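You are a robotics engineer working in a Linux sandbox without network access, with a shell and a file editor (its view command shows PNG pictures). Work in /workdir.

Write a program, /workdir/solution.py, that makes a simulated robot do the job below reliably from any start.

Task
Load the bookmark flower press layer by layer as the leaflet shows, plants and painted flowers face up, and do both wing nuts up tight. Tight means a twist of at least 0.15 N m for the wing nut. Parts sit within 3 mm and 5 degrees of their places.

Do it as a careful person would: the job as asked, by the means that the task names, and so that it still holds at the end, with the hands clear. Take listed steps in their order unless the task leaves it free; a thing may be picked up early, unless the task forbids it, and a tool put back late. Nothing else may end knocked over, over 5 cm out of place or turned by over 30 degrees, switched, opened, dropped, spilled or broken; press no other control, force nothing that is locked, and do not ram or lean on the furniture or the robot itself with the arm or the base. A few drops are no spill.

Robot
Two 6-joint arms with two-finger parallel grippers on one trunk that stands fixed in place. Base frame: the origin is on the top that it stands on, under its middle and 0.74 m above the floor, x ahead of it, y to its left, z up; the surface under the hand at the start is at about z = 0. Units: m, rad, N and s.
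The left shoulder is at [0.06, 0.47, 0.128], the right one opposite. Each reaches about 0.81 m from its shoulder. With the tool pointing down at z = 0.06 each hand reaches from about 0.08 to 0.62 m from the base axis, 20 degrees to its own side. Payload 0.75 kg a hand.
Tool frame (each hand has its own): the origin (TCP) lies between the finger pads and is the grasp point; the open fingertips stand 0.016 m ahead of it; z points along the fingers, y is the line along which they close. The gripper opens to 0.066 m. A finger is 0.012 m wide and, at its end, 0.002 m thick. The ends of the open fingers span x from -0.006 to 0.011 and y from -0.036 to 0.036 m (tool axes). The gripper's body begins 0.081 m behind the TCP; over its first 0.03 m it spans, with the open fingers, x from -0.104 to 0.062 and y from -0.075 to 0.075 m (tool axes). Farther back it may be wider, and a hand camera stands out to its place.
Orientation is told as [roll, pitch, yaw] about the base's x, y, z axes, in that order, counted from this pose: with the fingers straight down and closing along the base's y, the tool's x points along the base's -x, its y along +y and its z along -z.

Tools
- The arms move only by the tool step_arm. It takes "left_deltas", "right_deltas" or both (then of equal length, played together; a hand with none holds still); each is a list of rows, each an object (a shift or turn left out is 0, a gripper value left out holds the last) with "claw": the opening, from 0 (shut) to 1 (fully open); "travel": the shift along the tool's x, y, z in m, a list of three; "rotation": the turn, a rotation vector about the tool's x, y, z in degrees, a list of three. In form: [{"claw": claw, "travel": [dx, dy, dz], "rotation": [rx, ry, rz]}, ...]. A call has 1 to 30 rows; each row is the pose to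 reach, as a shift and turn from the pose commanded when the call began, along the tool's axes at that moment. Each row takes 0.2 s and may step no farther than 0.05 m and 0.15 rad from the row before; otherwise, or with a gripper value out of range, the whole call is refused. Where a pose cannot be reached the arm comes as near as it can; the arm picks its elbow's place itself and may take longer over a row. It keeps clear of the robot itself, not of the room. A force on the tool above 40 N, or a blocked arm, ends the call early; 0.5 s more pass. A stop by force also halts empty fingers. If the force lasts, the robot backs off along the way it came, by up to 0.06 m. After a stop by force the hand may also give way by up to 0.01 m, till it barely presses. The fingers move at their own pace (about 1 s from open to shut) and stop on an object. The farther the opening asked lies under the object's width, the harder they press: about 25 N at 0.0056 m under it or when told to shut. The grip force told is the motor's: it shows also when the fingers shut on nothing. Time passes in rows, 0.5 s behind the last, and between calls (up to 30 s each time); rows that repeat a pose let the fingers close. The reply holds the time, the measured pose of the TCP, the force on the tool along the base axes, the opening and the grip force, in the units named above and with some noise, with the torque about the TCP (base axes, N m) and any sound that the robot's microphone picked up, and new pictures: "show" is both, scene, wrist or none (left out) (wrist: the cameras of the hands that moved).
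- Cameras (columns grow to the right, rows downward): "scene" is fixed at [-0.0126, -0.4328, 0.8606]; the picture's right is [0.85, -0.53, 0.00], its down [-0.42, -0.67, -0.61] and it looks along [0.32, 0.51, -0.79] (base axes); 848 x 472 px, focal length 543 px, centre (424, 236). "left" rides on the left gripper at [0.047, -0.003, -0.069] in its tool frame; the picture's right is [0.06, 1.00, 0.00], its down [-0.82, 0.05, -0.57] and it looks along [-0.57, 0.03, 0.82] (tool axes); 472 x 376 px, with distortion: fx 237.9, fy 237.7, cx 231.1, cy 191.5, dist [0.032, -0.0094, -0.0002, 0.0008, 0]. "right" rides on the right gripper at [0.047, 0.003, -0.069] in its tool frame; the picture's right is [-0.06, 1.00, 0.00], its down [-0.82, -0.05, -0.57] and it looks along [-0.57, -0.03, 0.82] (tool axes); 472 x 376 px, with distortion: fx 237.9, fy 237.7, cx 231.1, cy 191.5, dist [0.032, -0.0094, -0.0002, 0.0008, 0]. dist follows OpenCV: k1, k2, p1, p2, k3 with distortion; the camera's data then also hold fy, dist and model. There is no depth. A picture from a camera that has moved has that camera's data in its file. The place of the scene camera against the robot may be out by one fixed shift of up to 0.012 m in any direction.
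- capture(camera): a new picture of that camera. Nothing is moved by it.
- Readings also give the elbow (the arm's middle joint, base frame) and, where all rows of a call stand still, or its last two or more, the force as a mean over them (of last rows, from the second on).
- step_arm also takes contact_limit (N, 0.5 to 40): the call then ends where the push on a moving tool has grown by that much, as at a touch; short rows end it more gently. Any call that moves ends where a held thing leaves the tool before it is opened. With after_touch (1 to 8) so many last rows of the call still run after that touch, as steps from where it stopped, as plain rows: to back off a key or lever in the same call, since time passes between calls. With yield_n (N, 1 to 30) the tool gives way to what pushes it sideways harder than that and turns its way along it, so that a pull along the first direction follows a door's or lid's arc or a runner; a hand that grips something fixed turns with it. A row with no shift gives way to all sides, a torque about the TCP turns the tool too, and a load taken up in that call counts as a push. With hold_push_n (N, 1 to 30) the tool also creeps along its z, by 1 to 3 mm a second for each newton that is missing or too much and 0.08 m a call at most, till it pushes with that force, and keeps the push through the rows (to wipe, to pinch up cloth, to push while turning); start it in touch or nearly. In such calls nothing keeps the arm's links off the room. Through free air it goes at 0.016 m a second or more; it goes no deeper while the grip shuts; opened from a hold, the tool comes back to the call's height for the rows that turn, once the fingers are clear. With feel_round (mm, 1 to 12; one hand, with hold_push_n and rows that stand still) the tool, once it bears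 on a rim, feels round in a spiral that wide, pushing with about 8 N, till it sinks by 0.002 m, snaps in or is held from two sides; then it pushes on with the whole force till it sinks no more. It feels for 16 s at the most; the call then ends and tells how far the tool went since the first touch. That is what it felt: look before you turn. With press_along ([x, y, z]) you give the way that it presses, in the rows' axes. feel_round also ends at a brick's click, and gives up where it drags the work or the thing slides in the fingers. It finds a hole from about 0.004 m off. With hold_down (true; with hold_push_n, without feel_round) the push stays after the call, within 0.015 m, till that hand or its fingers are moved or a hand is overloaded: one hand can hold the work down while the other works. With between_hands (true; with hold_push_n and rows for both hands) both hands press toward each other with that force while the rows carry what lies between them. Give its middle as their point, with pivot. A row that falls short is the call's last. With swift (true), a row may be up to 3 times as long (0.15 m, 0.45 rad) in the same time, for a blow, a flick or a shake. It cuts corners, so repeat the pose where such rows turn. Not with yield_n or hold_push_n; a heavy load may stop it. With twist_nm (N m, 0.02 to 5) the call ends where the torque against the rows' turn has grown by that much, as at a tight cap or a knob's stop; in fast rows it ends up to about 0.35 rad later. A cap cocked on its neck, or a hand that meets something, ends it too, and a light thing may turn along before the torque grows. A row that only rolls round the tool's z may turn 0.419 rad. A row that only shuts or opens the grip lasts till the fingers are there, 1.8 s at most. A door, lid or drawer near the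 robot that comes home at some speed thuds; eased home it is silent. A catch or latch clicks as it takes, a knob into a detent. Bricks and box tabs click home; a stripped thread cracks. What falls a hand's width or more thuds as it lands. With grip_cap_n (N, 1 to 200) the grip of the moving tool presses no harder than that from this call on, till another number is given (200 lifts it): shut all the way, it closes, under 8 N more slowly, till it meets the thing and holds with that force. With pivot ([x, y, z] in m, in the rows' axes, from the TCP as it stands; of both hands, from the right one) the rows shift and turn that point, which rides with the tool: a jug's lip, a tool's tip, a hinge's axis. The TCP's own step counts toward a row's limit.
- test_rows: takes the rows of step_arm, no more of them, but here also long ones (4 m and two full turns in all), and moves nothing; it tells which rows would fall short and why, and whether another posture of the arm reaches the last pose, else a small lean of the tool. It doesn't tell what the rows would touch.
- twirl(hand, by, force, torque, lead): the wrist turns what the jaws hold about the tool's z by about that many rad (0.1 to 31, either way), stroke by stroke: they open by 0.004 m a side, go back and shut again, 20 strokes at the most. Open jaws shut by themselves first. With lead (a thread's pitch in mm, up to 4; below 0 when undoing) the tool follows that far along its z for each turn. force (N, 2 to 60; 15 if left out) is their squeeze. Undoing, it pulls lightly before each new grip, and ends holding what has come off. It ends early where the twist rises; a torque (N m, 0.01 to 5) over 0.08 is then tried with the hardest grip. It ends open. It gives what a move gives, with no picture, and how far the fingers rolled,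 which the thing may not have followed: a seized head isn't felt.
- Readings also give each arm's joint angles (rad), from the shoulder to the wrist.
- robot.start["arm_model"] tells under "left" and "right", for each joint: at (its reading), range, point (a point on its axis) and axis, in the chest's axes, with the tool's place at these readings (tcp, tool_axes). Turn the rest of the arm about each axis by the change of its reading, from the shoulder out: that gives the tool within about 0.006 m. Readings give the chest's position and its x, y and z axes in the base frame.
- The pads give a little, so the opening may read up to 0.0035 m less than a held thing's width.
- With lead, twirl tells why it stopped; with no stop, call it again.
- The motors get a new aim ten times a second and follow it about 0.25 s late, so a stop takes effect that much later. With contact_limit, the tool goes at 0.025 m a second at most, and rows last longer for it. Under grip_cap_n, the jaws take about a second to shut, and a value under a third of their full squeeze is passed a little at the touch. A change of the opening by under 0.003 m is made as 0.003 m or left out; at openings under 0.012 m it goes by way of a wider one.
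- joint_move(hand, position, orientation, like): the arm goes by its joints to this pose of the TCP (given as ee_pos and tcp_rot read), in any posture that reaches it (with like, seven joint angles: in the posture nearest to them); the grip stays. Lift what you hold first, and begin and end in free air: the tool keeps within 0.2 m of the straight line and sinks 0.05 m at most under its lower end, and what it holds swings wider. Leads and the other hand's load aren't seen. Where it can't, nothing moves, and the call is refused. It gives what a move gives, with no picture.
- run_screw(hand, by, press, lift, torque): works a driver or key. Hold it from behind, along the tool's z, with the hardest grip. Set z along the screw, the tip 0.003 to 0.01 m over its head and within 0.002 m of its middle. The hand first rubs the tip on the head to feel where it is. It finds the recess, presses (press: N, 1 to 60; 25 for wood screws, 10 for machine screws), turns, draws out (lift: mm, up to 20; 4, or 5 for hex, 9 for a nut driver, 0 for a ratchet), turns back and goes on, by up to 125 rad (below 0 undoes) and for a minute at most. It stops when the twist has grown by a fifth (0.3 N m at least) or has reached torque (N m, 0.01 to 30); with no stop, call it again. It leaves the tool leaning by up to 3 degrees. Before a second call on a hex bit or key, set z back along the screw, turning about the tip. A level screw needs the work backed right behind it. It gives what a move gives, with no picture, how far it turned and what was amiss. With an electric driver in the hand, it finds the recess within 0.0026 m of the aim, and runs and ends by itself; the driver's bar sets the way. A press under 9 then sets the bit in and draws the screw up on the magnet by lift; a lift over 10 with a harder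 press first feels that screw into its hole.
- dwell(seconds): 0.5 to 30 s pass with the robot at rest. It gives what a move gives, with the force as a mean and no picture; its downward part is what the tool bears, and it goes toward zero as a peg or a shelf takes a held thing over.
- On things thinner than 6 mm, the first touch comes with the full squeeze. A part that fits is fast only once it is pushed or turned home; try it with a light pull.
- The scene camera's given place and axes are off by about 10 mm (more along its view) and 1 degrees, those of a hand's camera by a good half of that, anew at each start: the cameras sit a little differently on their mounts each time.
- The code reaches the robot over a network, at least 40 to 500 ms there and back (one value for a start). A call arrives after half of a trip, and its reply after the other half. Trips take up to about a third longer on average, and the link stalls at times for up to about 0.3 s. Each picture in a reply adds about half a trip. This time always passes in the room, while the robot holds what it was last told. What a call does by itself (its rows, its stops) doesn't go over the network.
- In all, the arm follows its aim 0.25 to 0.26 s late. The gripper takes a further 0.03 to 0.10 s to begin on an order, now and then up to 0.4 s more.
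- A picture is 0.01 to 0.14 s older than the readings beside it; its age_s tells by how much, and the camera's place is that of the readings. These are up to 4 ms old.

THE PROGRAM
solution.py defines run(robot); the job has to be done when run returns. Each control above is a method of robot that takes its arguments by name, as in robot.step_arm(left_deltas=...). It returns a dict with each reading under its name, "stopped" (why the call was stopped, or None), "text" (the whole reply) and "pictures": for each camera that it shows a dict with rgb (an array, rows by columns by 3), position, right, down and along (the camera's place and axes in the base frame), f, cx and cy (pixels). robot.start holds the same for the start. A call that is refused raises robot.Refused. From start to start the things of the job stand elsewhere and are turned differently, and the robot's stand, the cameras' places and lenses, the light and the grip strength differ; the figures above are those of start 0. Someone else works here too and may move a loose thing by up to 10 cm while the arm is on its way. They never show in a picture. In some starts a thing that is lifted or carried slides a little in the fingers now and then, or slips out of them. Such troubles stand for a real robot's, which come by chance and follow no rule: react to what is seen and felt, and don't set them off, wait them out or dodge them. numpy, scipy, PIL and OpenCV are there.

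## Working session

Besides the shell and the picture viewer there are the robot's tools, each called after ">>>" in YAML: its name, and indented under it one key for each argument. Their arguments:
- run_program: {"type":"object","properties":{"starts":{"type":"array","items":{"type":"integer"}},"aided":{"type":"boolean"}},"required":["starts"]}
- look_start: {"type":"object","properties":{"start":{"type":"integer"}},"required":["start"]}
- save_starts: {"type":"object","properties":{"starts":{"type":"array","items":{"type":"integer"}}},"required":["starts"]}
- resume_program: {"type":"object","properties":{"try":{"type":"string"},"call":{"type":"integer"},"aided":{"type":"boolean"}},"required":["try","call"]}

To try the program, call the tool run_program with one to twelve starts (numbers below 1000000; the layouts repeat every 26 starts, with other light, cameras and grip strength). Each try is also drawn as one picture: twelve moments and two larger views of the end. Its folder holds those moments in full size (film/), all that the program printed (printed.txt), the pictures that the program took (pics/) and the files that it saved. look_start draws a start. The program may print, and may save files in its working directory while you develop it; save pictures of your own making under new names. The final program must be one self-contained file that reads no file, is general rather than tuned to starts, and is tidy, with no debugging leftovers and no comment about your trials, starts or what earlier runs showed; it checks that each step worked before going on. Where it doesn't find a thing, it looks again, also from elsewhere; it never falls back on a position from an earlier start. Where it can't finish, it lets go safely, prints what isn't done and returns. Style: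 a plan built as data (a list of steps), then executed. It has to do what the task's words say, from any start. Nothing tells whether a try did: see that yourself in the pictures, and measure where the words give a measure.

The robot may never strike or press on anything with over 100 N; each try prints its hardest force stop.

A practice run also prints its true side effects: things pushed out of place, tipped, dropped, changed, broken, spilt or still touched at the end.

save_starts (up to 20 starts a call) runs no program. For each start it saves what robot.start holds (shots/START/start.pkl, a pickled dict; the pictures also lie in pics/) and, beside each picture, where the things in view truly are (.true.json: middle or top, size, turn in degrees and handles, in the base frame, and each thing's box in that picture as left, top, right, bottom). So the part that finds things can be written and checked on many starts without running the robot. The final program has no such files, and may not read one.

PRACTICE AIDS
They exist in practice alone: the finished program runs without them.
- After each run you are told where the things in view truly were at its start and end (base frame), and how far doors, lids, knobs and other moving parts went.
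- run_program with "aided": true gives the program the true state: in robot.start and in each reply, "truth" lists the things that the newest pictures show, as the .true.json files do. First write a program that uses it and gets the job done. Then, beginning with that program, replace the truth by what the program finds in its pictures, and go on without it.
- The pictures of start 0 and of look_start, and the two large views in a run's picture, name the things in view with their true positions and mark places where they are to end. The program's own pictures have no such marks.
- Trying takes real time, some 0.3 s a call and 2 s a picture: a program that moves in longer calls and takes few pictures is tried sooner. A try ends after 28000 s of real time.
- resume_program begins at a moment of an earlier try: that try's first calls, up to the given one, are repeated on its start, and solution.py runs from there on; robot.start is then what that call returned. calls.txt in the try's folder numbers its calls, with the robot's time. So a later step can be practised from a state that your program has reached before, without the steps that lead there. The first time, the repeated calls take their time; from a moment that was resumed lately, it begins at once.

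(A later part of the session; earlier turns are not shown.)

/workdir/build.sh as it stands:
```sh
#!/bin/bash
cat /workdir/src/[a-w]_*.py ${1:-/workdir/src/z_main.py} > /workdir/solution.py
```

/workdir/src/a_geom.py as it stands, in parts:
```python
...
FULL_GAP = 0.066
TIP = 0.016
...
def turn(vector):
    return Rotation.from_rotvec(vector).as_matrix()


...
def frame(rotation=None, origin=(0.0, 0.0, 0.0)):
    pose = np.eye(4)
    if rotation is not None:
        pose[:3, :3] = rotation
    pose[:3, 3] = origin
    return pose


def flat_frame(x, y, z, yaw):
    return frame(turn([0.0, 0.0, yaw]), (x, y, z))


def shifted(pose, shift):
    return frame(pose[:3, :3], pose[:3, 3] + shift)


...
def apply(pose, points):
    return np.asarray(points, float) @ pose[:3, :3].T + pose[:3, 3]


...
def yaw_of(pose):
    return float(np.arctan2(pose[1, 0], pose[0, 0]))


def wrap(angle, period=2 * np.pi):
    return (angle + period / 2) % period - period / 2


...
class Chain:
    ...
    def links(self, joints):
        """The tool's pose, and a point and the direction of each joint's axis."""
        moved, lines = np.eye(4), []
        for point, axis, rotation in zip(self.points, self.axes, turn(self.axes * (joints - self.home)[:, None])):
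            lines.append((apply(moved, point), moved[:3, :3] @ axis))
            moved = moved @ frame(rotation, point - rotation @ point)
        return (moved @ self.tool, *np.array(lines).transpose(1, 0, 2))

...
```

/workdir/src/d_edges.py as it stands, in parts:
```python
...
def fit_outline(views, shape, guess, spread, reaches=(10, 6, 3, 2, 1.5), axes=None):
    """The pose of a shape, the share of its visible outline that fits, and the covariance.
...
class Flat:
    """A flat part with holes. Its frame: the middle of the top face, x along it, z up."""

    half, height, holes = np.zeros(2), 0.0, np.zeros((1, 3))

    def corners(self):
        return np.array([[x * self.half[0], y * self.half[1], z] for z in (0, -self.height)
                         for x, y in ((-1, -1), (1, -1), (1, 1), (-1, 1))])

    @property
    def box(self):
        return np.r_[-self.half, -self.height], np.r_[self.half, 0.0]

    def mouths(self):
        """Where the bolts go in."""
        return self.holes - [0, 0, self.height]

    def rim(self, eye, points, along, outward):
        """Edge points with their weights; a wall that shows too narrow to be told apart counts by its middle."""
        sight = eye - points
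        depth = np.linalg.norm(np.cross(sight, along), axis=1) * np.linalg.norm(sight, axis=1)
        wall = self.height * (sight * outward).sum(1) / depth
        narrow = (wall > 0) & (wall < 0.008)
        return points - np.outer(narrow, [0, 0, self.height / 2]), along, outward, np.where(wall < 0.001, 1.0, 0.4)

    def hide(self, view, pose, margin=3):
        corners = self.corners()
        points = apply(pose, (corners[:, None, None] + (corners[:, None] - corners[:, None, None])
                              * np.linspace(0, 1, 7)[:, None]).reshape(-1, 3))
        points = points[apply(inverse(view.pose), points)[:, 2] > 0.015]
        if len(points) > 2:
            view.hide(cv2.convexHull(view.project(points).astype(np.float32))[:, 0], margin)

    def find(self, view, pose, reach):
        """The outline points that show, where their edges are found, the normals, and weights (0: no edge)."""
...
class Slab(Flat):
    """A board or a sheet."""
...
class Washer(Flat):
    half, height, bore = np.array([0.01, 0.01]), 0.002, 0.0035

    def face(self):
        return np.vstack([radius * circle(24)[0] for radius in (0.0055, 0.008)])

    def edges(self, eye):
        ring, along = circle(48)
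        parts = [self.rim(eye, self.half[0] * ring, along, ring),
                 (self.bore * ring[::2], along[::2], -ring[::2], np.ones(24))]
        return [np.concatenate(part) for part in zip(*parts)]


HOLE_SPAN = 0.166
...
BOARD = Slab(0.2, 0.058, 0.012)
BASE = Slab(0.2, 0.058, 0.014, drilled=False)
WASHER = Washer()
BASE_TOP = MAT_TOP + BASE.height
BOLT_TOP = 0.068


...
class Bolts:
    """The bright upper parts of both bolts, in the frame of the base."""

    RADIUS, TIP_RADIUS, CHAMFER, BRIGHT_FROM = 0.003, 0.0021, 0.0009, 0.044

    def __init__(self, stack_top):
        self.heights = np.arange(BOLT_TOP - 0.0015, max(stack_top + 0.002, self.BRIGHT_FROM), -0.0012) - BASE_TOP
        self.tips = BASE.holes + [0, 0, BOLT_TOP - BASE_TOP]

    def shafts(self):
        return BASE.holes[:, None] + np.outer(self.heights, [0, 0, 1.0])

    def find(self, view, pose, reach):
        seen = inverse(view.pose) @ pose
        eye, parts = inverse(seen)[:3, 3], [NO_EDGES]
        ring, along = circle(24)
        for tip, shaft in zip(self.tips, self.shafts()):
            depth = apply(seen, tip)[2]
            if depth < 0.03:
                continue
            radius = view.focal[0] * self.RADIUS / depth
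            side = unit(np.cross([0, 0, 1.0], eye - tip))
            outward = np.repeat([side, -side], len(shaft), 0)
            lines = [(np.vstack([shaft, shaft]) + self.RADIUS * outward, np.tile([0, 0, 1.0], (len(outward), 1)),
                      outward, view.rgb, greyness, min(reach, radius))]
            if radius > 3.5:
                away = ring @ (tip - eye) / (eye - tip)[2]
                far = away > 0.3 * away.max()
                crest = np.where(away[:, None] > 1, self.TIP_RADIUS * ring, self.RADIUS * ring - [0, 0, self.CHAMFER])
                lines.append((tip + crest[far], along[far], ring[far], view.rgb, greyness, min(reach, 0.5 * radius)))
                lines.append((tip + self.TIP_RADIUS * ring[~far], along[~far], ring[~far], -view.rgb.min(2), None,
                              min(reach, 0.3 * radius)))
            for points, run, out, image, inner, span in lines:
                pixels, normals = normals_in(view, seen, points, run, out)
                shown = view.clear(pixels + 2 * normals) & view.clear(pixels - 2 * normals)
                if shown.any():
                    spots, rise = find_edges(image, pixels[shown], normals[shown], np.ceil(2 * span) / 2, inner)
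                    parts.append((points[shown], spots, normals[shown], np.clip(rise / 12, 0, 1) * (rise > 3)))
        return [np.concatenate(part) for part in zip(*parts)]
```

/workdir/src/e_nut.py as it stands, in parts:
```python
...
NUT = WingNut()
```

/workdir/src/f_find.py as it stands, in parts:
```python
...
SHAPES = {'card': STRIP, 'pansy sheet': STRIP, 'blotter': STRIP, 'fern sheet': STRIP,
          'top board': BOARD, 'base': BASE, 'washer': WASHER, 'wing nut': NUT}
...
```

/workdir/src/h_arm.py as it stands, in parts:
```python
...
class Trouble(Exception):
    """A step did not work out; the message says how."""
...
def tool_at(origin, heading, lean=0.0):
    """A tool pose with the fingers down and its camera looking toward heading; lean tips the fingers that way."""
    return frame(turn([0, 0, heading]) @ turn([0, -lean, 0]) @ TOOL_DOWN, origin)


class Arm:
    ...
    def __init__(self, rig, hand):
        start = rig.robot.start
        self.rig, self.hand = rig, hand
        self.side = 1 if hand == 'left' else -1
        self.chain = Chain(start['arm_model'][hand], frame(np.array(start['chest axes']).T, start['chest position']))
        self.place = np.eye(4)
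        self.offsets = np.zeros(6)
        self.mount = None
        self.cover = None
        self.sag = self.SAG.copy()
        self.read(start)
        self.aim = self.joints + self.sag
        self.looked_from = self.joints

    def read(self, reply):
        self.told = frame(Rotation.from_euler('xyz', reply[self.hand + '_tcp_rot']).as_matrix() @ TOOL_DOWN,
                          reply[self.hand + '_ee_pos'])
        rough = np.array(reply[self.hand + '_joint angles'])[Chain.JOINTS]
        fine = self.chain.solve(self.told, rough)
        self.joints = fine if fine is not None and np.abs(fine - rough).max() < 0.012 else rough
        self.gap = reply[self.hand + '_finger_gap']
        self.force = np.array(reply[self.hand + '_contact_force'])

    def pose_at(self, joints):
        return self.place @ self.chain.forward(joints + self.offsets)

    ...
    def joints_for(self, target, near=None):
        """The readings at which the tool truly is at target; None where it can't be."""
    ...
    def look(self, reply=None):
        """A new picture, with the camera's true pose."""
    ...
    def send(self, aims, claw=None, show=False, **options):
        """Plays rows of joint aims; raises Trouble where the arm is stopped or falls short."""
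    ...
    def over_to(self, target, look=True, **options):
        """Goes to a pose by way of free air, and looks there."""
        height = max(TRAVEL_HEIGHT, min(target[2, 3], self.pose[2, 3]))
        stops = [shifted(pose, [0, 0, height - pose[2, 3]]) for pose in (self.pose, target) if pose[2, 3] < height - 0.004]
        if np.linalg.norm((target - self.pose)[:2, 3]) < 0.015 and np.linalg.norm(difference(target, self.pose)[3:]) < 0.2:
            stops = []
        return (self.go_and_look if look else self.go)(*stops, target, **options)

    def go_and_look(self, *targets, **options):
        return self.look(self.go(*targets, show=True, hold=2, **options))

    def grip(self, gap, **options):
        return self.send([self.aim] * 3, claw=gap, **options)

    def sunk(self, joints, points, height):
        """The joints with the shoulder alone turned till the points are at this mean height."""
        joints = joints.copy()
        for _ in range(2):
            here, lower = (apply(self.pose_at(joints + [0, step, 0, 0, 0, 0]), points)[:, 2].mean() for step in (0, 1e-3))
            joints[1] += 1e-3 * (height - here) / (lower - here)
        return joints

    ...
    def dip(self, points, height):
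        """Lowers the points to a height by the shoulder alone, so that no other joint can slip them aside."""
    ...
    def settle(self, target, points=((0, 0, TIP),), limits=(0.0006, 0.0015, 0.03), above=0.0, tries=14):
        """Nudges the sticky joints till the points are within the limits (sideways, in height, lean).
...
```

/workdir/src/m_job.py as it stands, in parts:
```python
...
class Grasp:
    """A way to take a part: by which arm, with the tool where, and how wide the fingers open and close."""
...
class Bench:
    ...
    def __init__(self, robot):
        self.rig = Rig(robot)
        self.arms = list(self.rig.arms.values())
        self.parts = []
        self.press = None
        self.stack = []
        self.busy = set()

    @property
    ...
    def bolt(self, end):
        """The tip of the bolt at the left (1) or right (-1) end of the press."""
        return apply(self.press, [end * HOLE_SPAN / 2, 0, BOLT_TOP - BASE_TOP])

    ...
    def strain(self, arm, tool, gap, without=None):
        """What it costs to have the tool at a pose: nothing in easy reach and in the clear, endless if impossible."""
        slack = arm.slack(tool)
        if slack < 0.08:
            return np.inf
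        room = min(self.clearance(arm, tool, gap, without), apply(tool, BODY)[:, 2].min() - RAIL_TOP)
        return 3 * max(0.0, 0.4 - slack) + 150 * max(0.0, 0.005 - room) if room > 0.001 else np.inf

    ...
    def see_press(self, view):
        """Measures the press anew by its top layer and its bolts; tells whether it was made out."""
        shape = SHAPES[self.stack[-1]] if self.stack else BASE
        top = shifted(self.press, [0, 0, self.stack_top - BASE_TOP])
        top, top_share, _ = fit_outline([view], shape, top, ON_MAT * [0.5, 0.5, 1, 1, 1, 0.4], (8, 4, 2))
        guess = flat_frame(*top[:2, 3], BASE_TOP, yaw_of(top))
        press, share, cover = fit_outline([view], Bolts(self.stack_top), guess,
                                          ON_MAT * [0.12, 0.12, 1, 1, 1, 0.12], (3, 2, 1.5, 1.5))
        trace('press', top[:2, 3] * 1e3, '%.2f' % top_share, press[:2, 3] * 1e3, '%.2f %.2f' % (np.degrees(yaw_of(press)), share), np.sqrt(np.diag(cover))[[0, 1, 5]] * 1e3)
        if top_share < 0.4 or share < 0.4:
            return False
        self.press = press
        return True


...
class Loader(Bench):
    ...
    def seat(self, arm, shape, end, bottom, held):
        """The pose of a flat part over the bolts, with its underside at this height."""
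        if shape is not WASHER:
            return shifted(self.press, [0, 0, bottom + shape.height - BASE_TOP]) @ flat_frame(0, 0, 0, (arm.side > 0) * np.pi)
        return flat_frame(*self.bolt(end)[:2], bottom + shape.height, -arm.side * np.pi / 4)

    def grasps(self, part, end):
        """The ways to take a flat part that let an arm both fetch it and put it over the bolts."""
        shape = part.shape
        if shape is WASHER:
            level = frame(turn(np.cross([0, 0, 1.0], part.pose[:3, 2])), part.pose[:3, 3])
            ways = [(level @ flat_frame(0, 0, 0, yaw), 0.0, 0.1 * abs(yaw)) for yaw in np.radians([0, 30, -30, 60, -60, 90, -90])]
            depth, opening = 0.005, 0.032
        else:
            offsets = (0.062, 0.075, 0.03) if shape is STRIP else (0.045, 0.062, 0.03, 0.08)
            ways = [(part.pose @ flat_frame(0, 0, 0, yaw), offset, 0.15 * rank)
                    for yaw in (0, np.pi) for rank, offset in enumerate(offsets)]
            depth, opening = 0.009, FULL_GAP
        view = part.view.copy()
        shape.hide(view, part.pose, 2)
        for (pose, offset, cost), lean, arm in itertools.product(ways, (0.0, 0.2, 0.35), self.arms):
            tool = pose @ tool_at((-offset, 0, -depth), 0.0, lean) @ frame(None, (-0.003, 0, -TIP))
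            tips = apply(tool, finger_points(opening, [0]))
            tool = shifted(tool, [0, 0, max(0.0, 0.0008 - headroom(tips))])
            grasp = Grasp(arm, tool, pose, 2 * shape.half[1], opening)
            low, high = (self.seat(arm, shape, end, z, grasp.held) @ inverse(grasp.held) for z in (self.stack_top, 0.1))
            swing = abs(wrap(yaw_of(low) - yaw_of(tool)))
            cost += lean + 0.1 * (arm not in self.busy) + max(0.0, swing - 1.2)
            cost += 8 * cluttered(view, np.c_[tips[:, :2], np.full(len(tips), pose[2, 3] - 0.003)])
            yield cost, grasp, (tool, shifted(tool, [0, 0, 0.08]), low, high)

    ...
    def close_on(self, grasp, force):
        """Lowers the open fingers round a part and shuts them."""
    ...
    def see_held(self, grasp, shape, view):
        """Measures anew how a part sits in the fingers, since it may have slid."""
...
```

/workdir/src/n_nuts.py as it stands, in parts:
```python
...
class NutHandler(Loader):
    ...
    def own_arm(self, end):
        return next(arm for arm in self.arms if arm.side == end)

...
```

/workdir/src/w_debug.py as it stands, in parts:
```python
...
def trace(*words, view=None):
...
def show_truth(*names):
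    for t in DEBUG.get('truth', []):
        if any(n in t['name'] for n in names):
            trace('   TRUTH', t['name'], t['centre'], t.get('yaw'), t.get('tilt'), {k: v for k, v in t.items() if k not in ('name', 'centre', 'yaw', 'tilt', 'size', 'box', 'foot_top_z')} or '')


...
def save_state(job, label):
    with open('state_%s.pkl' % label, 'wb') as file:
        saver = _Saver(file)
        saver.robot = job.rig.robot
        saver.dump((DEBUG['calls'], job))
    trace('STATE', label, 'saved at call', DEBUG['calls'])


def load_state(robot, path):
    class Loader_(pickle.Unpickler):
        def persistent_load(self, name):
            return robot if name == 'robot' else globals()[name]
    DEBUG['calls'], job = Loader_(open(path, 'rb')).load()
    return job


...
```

View /workdir/tmp/a.png

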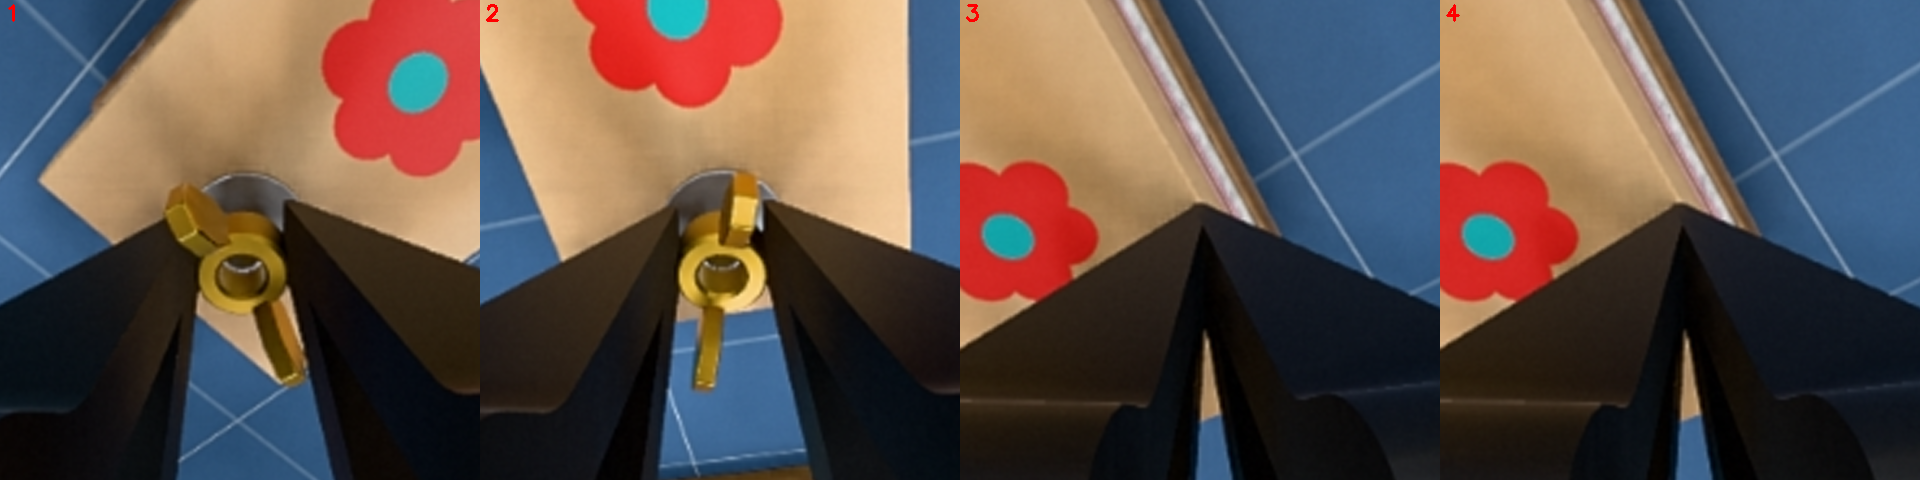

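```bash
cd /workdir && python - <<'E'
s=open('src/d_edges.py').read()
s=s.replace('''    """The bright upper parts of both bolts, in the frame of the base."""
''','''    """The bright upper parts of both bolts, in the frame of the base; a bolt with a washer is told by the washer."""
''')
s=s.replace('''    def __init__(self, stack_top):
''','''    def __init__(self, stack_top, washers=()):
        self.washers = {end: [end * HOLE_SPAN / 2, 0, stack_top + WASHER.height - BASE_TOP] for end in washers}
''')
s=s.replace('''        for tip, shaft in zip(self.tips, self.shafts()):
            depth = apply(seen, tip)[2]
            if depth < 0.03:
''','''        for place in self.washers.values():
            points, spots, normals, weights = THREADED_WASHER.find(view, pose @ frame(None, place), reach)
            parts.append((points + place, spots, normals, 0.5 * weights))
        for end, tip, shaft in zip((-1, 1), self.tips, self.shafts()):
            depth = apply(seen, tip)[2]
            if depth < 0.03 or end in self.washers:
''')
s=s.replace('''    half, height, bore = np.array([0.01, 0.01]), 0.002, 0.0035

''','''    half, height, bore = np.array([0.01, 0.01]), 0.002, 0.0035

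    def __init__(self, drilled=True):
        self.drilled = drilled

''')
s=s.replace('''        parts = [self.rim(eye, self.half[0] * ring, along, ring),
                 (self.bore * ring[::2], along[::2], -ring[::2], np.ones(24))]
''','''        parts = [self.rim(eye, self.half[0] * ring, along, ring)]
        if self.drilled:
            parts.append((self.bore * ring[::2], along[::2], -ring[::2], np.ones(24)))
''')
s=s.replace('''WASHER = Washer()
''','''WASHER = Washer()
THREADED_BOARD = Slab(0.2, 0.058, 0.012, drilled=False)
THREADED_WASHER = Washer(drilled=False)
''')
open('src/d_edges.py','w').write(s)
s=open('src/m_job.py').read()
s=s.replace('''        self.stack = []
''','''        self.stack = []
        self.washers = set()
''')
s=s.replace("shape = SHAPES[self.stack[-1]] if self.stack else BASE\n","shape = THREADED_BOARD if self.washers else SHAPES[self.stack[-1]] if self.stack else BASE\n")
s=s.replace("Bolts(self.stack_top), guess,","Bolts(self.stack_top, self.washers), guess,")
s=s.replace('''        if shape is not WASHER:
            self.stack.append(kind)
''','''        if shape is WASHER:
            self.washers.add(end)
        else:
            self.stack.append(kind)
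''')
open('src/m_job.py','w').write(s)
s=open('src/h_arm.py').read()
s=s.replace('''        self.read(start)
''','''        self.read(start)
        pose, _, axes = self.chain.links(self.joints)
        self.clockwise = np.sign(axes[5] @ pose[:3, 2])
''')
s=s.replace('''        self.force = np.array(reply[self.hand + '_contact_force'])
''','''        self.force = np.array(reply[self.hand + '_contact_force'])
        self.twist = -float(self.told[:3, 2] @ reply[self.hand + '_torque'])
''')
s=s.replace('''    def sunk(self''','''    @property
    def roll(self):
        """The last joint's angle, counted clockwise as seen from behind the tool."""
        return self.clockwise * self.joints[5]

    def roll_to(self, roll, pace, hold=2, **options):
        """Turns the last joint alone."""
        goal = np.r_[self.aim[:5], self.clockwise * roll]
        rows = np.linspace(self.aim, goal, int(np.ceil(abs(goal[5] - self.aim[5]) / pace)) + 1)[1:]
        return self.send(list(rows) + [goal] * hold, **options)

    def bear_down(self, lead):
        """Aims the shoulder this far (rad) beyond where it would balance, so that the tool presses lightly."""
        self.send([np.r_[self.aim[0], self.joints[1] + self.sag[1] + lead, self.aim[2:]]])

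    def sunk(self''')
open('src/h_arm.py','w').write(s)
E
cat > src/o_screw.py <<'E'


# ---------------------------------------------------------------- doing the wing nuts up

class Fastener(NutHandler):
    """Starts a wing nut on its bolt, runs it down in half turns and tightens it while the other hand holds the press."""

    def over_bolt(self, arm, xy, z, roll):
        """The tool straight down over a place, with its last joint at this angle."""
        joints = arm.joints_for(tool_at((*xy, z), 0.0))
        if joints is None:
            raise Trouble(f'the {arm.hand} hand cannot reach its bolt')
        joints[5] = arm.clockwise * roll
        return tool_at((*xy, z), yaw_of(arm.pose_at(joints)) + np.pi)

    def start_nut(self, grasp, end):
        arm = grasp.arm

        def tool(bottom):
            over = self.over_bolt(arm, self.bolt(end)[:2], 0.09, -2.6)
            return shifted(over, np.r_[self.bolt(end)[:2], bottom] - apply(over, grasp.held[:3, 3]))

        view = arm.over_to(tool(BOLT_TOP + 0.035))
        self.see_held(grasp, NUT, view)
        NUT.hide(view, view.tool @ grasp.held)
        if not self.see_press(view):
            raise Trouble('the press is not where it was')
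        self.see_held(grasp, NUT, arm.go_and_look(tool(BOLT_TOP + 0.007), pace=0.008))
        mouths = apply(grasp.held, NUT.mouths())
        arm.settle(tool(BOLT_TOP), mouths, (0.0004, 0.0015, 0.02), above=0.004)
        arm.dip(mouths, BOLT_TOP - 0.002)

    def steady_press(self, end):
        """The hand on the other side takes the top board by its end."""
        arm = self.own_arm(-end)
        top = shifted(self.press, [0, 0, self.stack_top - BASE_TOP]) @ flat_frame(0, 0, 0, (end < 0) * np.pi)
        tools = [top @ tool_at((-0.075, 0, -0.009), 0.0, lean) @ frame(None, (-0.003, 0, 0.004 - TIP)) for lean in (0.75, 0.6, 0.45)]
        tool = min(tools, key=lambda pose: self.strain(arm, pose, FULL_GAP, 'press'))
        self.busy.add(arm)
        arm.over_to(shifted(tool, [0, 0, 0.035]), claw=FULL_GAP)
        self.close_on(Grasp(arm, tool, top, 2 * BOARD.half[1], FULL_GAP), 25)
        arm.bear_down(0.015)

    def see_nut_on_bolt(self, views, guess, height_doubt):
        pose, share, _ = fit_outline(views, NUT, guess, np.array([0.003, 0.003, height_doubt, 0.004, 0.004, 0.15]), (6, 4, 2, 2))
        trace('on bolt', pose[:3, 3] * 1e3, '%.0f' % np.degrees(yaw_of(pose)), '%.2f' % share)
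        return pose, share
E
cat > exp/e10.py <<'E'

def patch(job,cls):
    job.__class__=cls; job.washers={-1,1}
    for arm in job.arms:
        pose,_,axes=arm.chain.links(arm.joints); arm.clockwise=np.sign(axes[5]@pose[:3,2]); arm.twist=0

def run(robot):
    job=load_state(robot,'/workdir/runs/011_start3/state_held.pkl'); patch(job,Fastener)
    grasp=job.grasp; arm=grasp.arm; end=-1; rig=job.rig
    grasp.held=frame(None,(0,0,.0087+.0118))@frame(turn([np.pi,0,0])@turn([0,0,np.pi/2]))
    job.see_held(grasp,NUT,arm.look())
    def log(tag):
        trace(tag,(arm.pose[:3,3]-job.bolt(end))*1e3,'axis',arm.pose[:2,2]*1e3,'lag',(arm.aim-arm.joints)*1e3,'roll %.3f'%arm.roll,'gap %.1f'%(arm.gap*1e3),arm.force,'twist %.2f'%arm.twist)
    job.start_nut(grasp,end); log('dipped')
    arm.roll_to(np.pi/2,.25); log('turned')
    nut=arm.pose@grasp.held; nut=flat_frame(*nut[:3,3],yaw_of(nut))
    arm.bear_down(0.0)
    v1=arm.look(arm.grip(.043,show=True)); show_truth('nut','base')
    job.steady_press(end)
    for k in range(24):
        v1=arm.look(); v2=arm.look(arm.roll_to(-np.pi/2,.39,hold=3,show=True)); log('back')
        nut,share=job.see_nut_on_bolt([v1,v2],nut,.002); show_truth('nut','base')
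        tool=job.over_bolt(arm,nut[:2,3],nut[2,3]+.0208,-np.pi/2)
        tool=tool_at(tool[:3,3],yaw_of(tool)+np.pi+wrap(yaw_of(nut)-np.pi/2-yaw_of(tool),np.pi))
        arm.settle(tool,[(0,0,.009)],(.0007,.0015,.03),tries=6)
        if nut[2,3]<.0612: 
            job.nut=nut; save_state(job,'near'); break
        arm.grip(0,grip_cap_n=15); arm.bear_down(.008); log('gripped'); r0=arm.roll
        try: arm.roll_to(np.pi/2,.25,twist_nm=.15)
        except Trouble as t: log(str(t)); break
        log('turned'); nut=nut@flat_frame(0,0,-(arm.roll-r0)/6283,r0-arm.roll)
        arm.bear_down(0.0); arm.grip(.043)
E
./build.sh exp/e10.py
```

```text
(no output)
```

>>> resume_program:
  try: "011_start3"
  call: 258
  aided: true

```text
start 3: the program ran to its end; ended at 767 s after 116 calls; force stops 0; side effects: press lid is still touched; picture: runs/014_start3/film.png
truly, at the start (base frame, m): corrugated card middle [0.275, 0.24, 0.019], turned -90.0 degrees; pansy sheet middle [0.37, -0.27, 0.019], turned -90.0 degrees; pink blotter middle [0.465, 0.24, 0.019], turned -90.0 degrees; corrugated card middle [0.465, -0.27, 0.019], turned -90.0 degrees; fern sheet middle [0.37, 0.24, 0.019], turned -90.0 degrees; pink blotter middle [0.275, -0.27, 0.019], turned -90.0 degrees; painted top board middle [0.47, -0.015, 0.014], turned -90.0 degrees; washer middle [0.26, 0.01, 0.018], turned -90.0 degrees; washer middle [0.26, -0.04, 0.018], turned -90.0 degrees; wing nut middle [0.222, 0.057, 0.013], turned 99.0 degrees; wing nut middle [0.222, -0.113, 0.015], turned -17.0 degrees; press base middle [0.36, -0.015, 0.038], turned -90.0 degrees; blue project board middle [0.375, -0.015, 0.009], turned -90.0 degrees; leaflet middle [0.635, -0.015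, 0.133], turned -90.0 degrees
truly, at the end (base frame, m): corrugated card middle [0.362, -0.014, 0.025], turned -90.0 degrees; pansy sheet middle [0.362, -0.014, 0.029], turned -90.0 degrees; corrugated card middle [0.362, -0.014, 0.037], turned -90.0 degrees; pink blotter middle [0.362, -0.014, 0.033], turned -90.0 degrees; painted top board middle [0.36, -0.015, 0.053], turned -90.0 degrees; washer middle [0.361, 0.068, 0.06], turned -133.0 degrees; washer middle [0.361, -0.098, 0.06], turned -43.0 degrees; wing nut middle [0.222, 0.057, 0.013], turned 99.0 degrees; wing nut middle [0.361, -0.098, 0.069], turned 55.0 degrees; press base middle [0.361, -0.015, 0.038], turned -90.0 degrees; blue project board middle [0.375, -0.015, 0.009], turned -90.0 degrees; leaflet middle [0.635, -0.015, 0.133], turned -90.0 degrees
```

```bash
cd /workdir && ls && ls src exp runs && wc -l src/*.py && cat runs/014_start3/trace.txt | tail -80
```

```text
build.sh
dev.py
exp
pics
runs
shots
solution.py
src
start0
t.py
t1.py
t10.py
t11.py
t12.py
t2.py
t3.py
t4.py
t5.py
t6.py
t7.py
t8.py
t9.py
tab.py
tmp
v.py
exp:
e10.py
e2.py
e3.py
e4.py
e5.py
e6.py
e7.py
e8.py
e9.py

runs:
002_start1
004_start0
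005_start1
005_start3
005_start4
006_start3
007_start3
008_start3
009_start3
010_start3
011_start3
012_start3
013_start3
014_start3

src:
a_geom.py
b_view.py
c_grid.py
d_edges.py
e_nut.py
f_find.py
g_room.py
h_arm.py
m_job.py
n_nuts.py
o_screw.py
w_debug.py
  142 src/a_geom.py
  104 src/b_view.py
  118 src/c_grid.py
  285 src/d_edges.py
   89 src/e_nut.py
  215 src/f_find.py
   53 src/g_room.py
  346 src/h_arm.py
  325 src/m_job.py
  189 src/n_nuts.py
   47 src/o_screw.py
   77 src/w_debug.py
 1990 total
c308 t640 turned [ 2.8  0.6 18.7] axis [-0.6 -5.2] lag [  4.1 -11.7  -5.    3.5  -5.4   3.3] roll 1.567 gap 32.2 [ -8.9 -11.8  -0.6] twist 0.06
c311 t0 v10 look right n 1297 surprise [-0.4  0.1 -0.2 -0.5 -0.1  1.4] odd 1 tool [-13.3 -81.6  86.6]
c312 t647 v11 look right n 1593 surprise [ 0.149 -0.023  0.002  0.488  0.216 -0.886] odd 0 tool [-13.6 -81.1  86.9]
c312 t647 back [ 1.9  1.8 18.9] axis [-1.8 -1.8] lag [  2.5 -16.5  -5.1   2.2  -4.2  -4.5] roll -1.566 gap 43.2 [-3.7 -7.6 -2.4] twist -0.06
c312 t647 on bolt [-13.3 -82.   64.5] -125 0.96
c312 t647    TRUTH wing nut [0.222, 0.057, 0.013] 99.0 118 
c312 t647    TRUTH wing nut [0.362, -0.097, 0.073] -125.0 0 
c312 t647    TRUTH press base [0.361, -0.014, 0.038] -90.0 0 
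c315 t651 settle 3 worst 0.58
c317 t654 gripped [ 1.3  0.3 16.7] axis [-7.  -1.6] lag [ -2.5 -11.5  -5.8  -2.2   1.   -2.7] roll -1.577 gap 32.2 [2.  3.4 3.9] twist -0.02
c318 t658 turned [ 1.   0.5 16.4] axis [-6.2 -2.2] lag [ -3.3 -11.9  -6.1  -2.8   1.8   4.4] roll 1.566 gap 32.2 [-5.2 -6.1 -0.8] twist 0.04
c321 t0 v12 look right n 1343 surprise [-0.03   0.407  0.309 -0.079 -0.886  0.449] odd 1 tool [-14.  -83.2  84.8]
c322 t666 v13 look right n 1585 surprise [ 0.291 -0.067  0.009 -0.867 -0.854  0.502] odd 1 tool [-13.7 -83.2  85. ]
c322 t666 back [ 1.8 -0.4 17. ] axis [-7.7 -4.9] lag [ -1.  -19.6  -4.6  -2.1  -3.4  -3.2] roll -1.568 gap 43.2 [-0.4 -0.8 -0.9] twist 0.00
c322 t666 on bolt [-14.8 -82.5  64. ] 54 0.98
c322 t666    TRUTH wing nut [0.222, 0.057, 0.013] 99.0 118 
c322 t666    TRUTH wing nut [0.36, -0.098, 0.072] 55.0 0 
c322 t666    TRUTH press base [0.361, -0.015, 0.038] -90.0 0 
c324 t669 settle 2 worst 0.70
c326 t672 gripped [ 0.3  1.  17.5] axis [-4.8 -4.6] lag [  1.8 -11.4  -5.    0.   -2.3   1. ] roll -1.568 gap 32.2 [-2.  -2.8  1.7] twist 0.02
c327 t676 turned [ 1.4  0.1 17.2] axis [-3.  -8.6] lag [  3.5 -13.3  -2.9   2.4  -4.5   6.8] roll 1.564 gap 32.2 [-3.5 -5.7  0.6] twist 0.07
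c330 t0 v14 look right n 1274 surprise [-0.2 -0.1 -0.2 -0.3  1.5  0.4] odd 1 tool [-14.6 -82.3  84.9]
c331 t683 v15 look right n 1594 surprise [ 0.3 -0.3 -0.1  0.5  1.4 -0.1] odd 1 tool [-15.3 -81.9  85. ]
c331 t683 back [ 0.2  0.9 17. ] axis [-5.3 -6.2] lag [  0.7 -18.7  -3.7   2.2  -2.4  -8.5] roll -1.562 gap 43.2 [ 1.2  1.2 -1.4] twist -0.05
c331 t683 on bolt [-15.1 -82.5  63.4] -125 0.98
c331 t683    TRUTH wing nut [0.222, 0.057, 0.013] 99.0 118 
c331 t683    TRUTH wing nut [0.36, -0.097, 0.072] -125.0 0 
c331 t683    TRUTH press base [0.36, -0.014, 0.038] -90.0 0 
c331 t683 settle 0 worst 0.82
c333 t686 gripped [ 0.1  0.9 17. ] axis [-8.6 -3.6] lag [  2.3 -11.4  -4.1  -2.1  -2.3   1.2] roll -1.572 gap 32.2 [0.3 1.2 2.8] twist -0.01
c334 t690 turned [ 1.5 -0.4 16.6] axis [-3.2 -7.9] lag [  3.7 -11.6  -5.1   3.5  -1.    7.7] roll 1.563 gap 32.2 [-5.  -6.4 -0.3] twist 0.08
c337 t0 v16 look right n 1295 surprise [-0.179  0.349  0.083 -0.389 -0.734 -0.642] odd 1 tool [-14.9 -82.4  84.6]
c338 t697 v17 look right n 1575 surprise [ 0.216 -0.139 -0.028 -0.614  0.126 -0.409] odd 0 tool [-15.7 -82.5  85. ]
c338 t697 back [-0.2  0.3 17. ] axis [-6.8 -8.8] lag [  0.9 -18.6  -5.4   2.1  -4.6  -3.4] roll -1.567 gap 43.2 [1.9 2.5 1.1] twist 0.01
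c338 t697 on bolt [-15.  -82.5  63. ] 55 0.95
c338 t697    TRUTH wing nut [0.222, 0.057, 0.013] 99.0 118 
c338 t697    TRUTH wing nut [0.36, -0.097, 0.071] 56.0 0 
c338 t697    TRUTH press base [0.361, -0.014, 0.038] -90.0 0 
c339 t699 settle 1 worst 0.54
c341 t702 gripped [ 1.2  0.3 16.4] axis [-7.1 -8.8] lag [ -2.3 -12.6  -9.6   1.9  -4.9  -1.4] roll -1.588 gap 32.2 [-10.9 -12.6  -4.4] twist -0.03
c342 t706 turned [ 2.7  0.5 16.1] axis [-6.7 -5.1] lag [  1.  -14.9  -7.   -1.8  -2.3  13. ] roll 1.558 gap 32.2 [4.  3.6 5.2] twist 0.08
c345 t0 v18 look right n 1246 surprise [-0.216 -0.095 -0.116  0.558 -0.11  -0.095] odd 1 tool [-12.4 -81.6  83.9]
c346 t714 v19 look right n 1587 surprise [ 0.247 -0.155 -0.038  0.417  0.448  0.775] odd 1 tool [-12.6 -82.2  84.3]
c346 t714 back [ 2.9  0.6 16.3] axis [-4.1 -4.6] lag [ -0.2 -18.2  -7.5   2.1  -0.9  -1.9] roll -1.569 gap 43.2 [-0.2 -0.2 -0.9] twist 0.02
c346 t714 on bolt [-13.1 -82.2  62.5] -125 0.98
c346 t714    TRUTH wing nut [0.222, 0.057, 0.013] 99.0 118 
c346 t714    TRUTH wing nut [0.362, -0.097, 0.071] -125.0 0 
c346 t714    TRUTH press base [0.362, -0.014, 0.038] -90.0 0 
c346 t714 settle 0 worst 0.71
c348 t717 gripped [ 2.7  0.3 16.4] axis [-5.7 -3.3] lag [  0.7 -11.4  -9.3   0.   -0.4  -0.4] roll -1.570 gap 32.2 [-5.7 -5.7 -0.1] twist 0.01
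c349 t721 turned [ 2.6  0.2 16.1] axis [-5.2 -7.4] lag [ -0.2 -13.6  -6.9   1.5  -3.5   1.9] roll 1.569 gap 32.2 [-1.9 -3.4 -0.5] twist 0.01
c352 t0 v20 look right n 1327 surprise [-0.296  0.497  0.116  0.399 -0.548  0.475] odd 1 tool [-13.4 -81.7  84.4]
c353 t728 v21 look right n 1577 surprise [ 0.2 -0.1 -0.  -1.9 -0.5 -0.5] odd 1 tool [-13.2 -81.9  84.9]
c353 t728 back [ 2.4  0.9 16.9] axis [-7.6 -4.2] lag [  0.6 -18.2  -6.1  -2.1  -4.5  -1.9] roll -1.569 gap 43.2 [-6.3 -5.6 -3.5] twist -0.02
c353 t728 on bolt [-13.3 -82.3  61.9] 55 0.98
c353 t728    TRUTH wing nut [0.222, 0.057, 0.013] 99.0 118 
c353 t728    TRUTH wing nut [0.362, -0.097, 0.07] 56.0 0 
c353 t728    TRUTH press base [0.362, -0.014, 0.038] -90.0 0 
c358 t735 settle 5 worst 0.42
c360 t738 gripped [ 3.5  0.5 15.9] axis [-4.9 -6.6] lag [  1.4 -12.4  -8.    1.7  -2.7   1.1] roll -1.594 gap 32.2 [ 0.5 -0.3  0.2] twist 0.05
c361 t742 turned [ 2.4  1.2 15.7] axis [-7.4 -7. ] lag [ -0.2 -13.8  -6.5  -1.7  -4.8   7.8] roll 1.563 gap 32.2 [ -8.2 -10.8   0. ] twist -0.01
c364 t0 v22 look right n 1350 surprise [-0.2 -0.   0.   1.8  0.2 -0.8] odd 2 tool [-13.  -81.5  83.8]
c365 t749 v23 look right n 1585 surprise [ 0.044 -0.237  0.125  0.058 -0.603  0.771] odd 1 tool [-12.1 -80.6  84. ]
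c365 t749 back [ 3.4  2.2 16. ] axis [-2.8 -0.7] lag [ -0.1 -20.3  -5.4   0.1   1.2  -6.2] roll -1.565 gap 43.2 [ 1.3  2.7 -1. ] twist -0.03
c365 t749 on bolt [-12.7 -82.1  61.5] -125 0.97
c365 t749    TRUTH wing nut [0.222, 0.057, 0.013] 99.0 118 
c365 t749    TRUTH wing nut [0.362, -0.097, 0.07] -125.0 0 
c365 t749    TRUTH press base [0.362, -0.014, 0.038] -90.0 0 
c366 t751 settle 1 worst 0.47
c368 t754 gripped [ 2.2  0.8 14.2] axis [-4.6 -5.8] lag [ -1.  -12.   -1.1   2.    3.   -4.5] roll -1.575 gap 32.2 [-2.  -3.1 -0.7] twist 0.00
c369 t758 turned [ 1.9  0.4 13.9] axis [-5.6 -8.7] lag [ -1.  -12.9  -0.6   1.4   0.5   8.2] roll 1.563 gap 32.2 [-4.  -3.9  0.3] twist 0.05
c372 t0 v24 look right n 1302 surprise [-0.195 -0.067  0.187 -0.631  0.214 -0.411] odd 1 tool [-13.8 -82.6  82.1]
c373 t765 v25 look right n 1535 surprise [ 0.2 -0.1 -0.   0.8 -1.   0.6] odd 1 tool [-14.  -83.2  82.2]
c373 t765 back [ 1.5 -0.4 14.2] axis [ -9.5 -12.8] lag [ -1.  -21.2   1.5   2.1  -6.5  -4.6] roll -1.566 gap 43.2 [-0.8 -0.6 -0.9] twist 0.00
c373 t765 on bolt [-13.6 -82.5  61. ] 55 0.95
c373 t765    TRUTH wing nut [0.222, 0.057, 0.013] 99.0 118 
c373 t765    TRUTH wing nut [0.361, -0.098, 0.069] 55.0 0 
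c373 t765    TRUTH press base [0.361, -0.015, 0.038] -90.0 0 
c374 t767 settle 1 worst 0.62
c374 t767 STATE near saved at call 374
```

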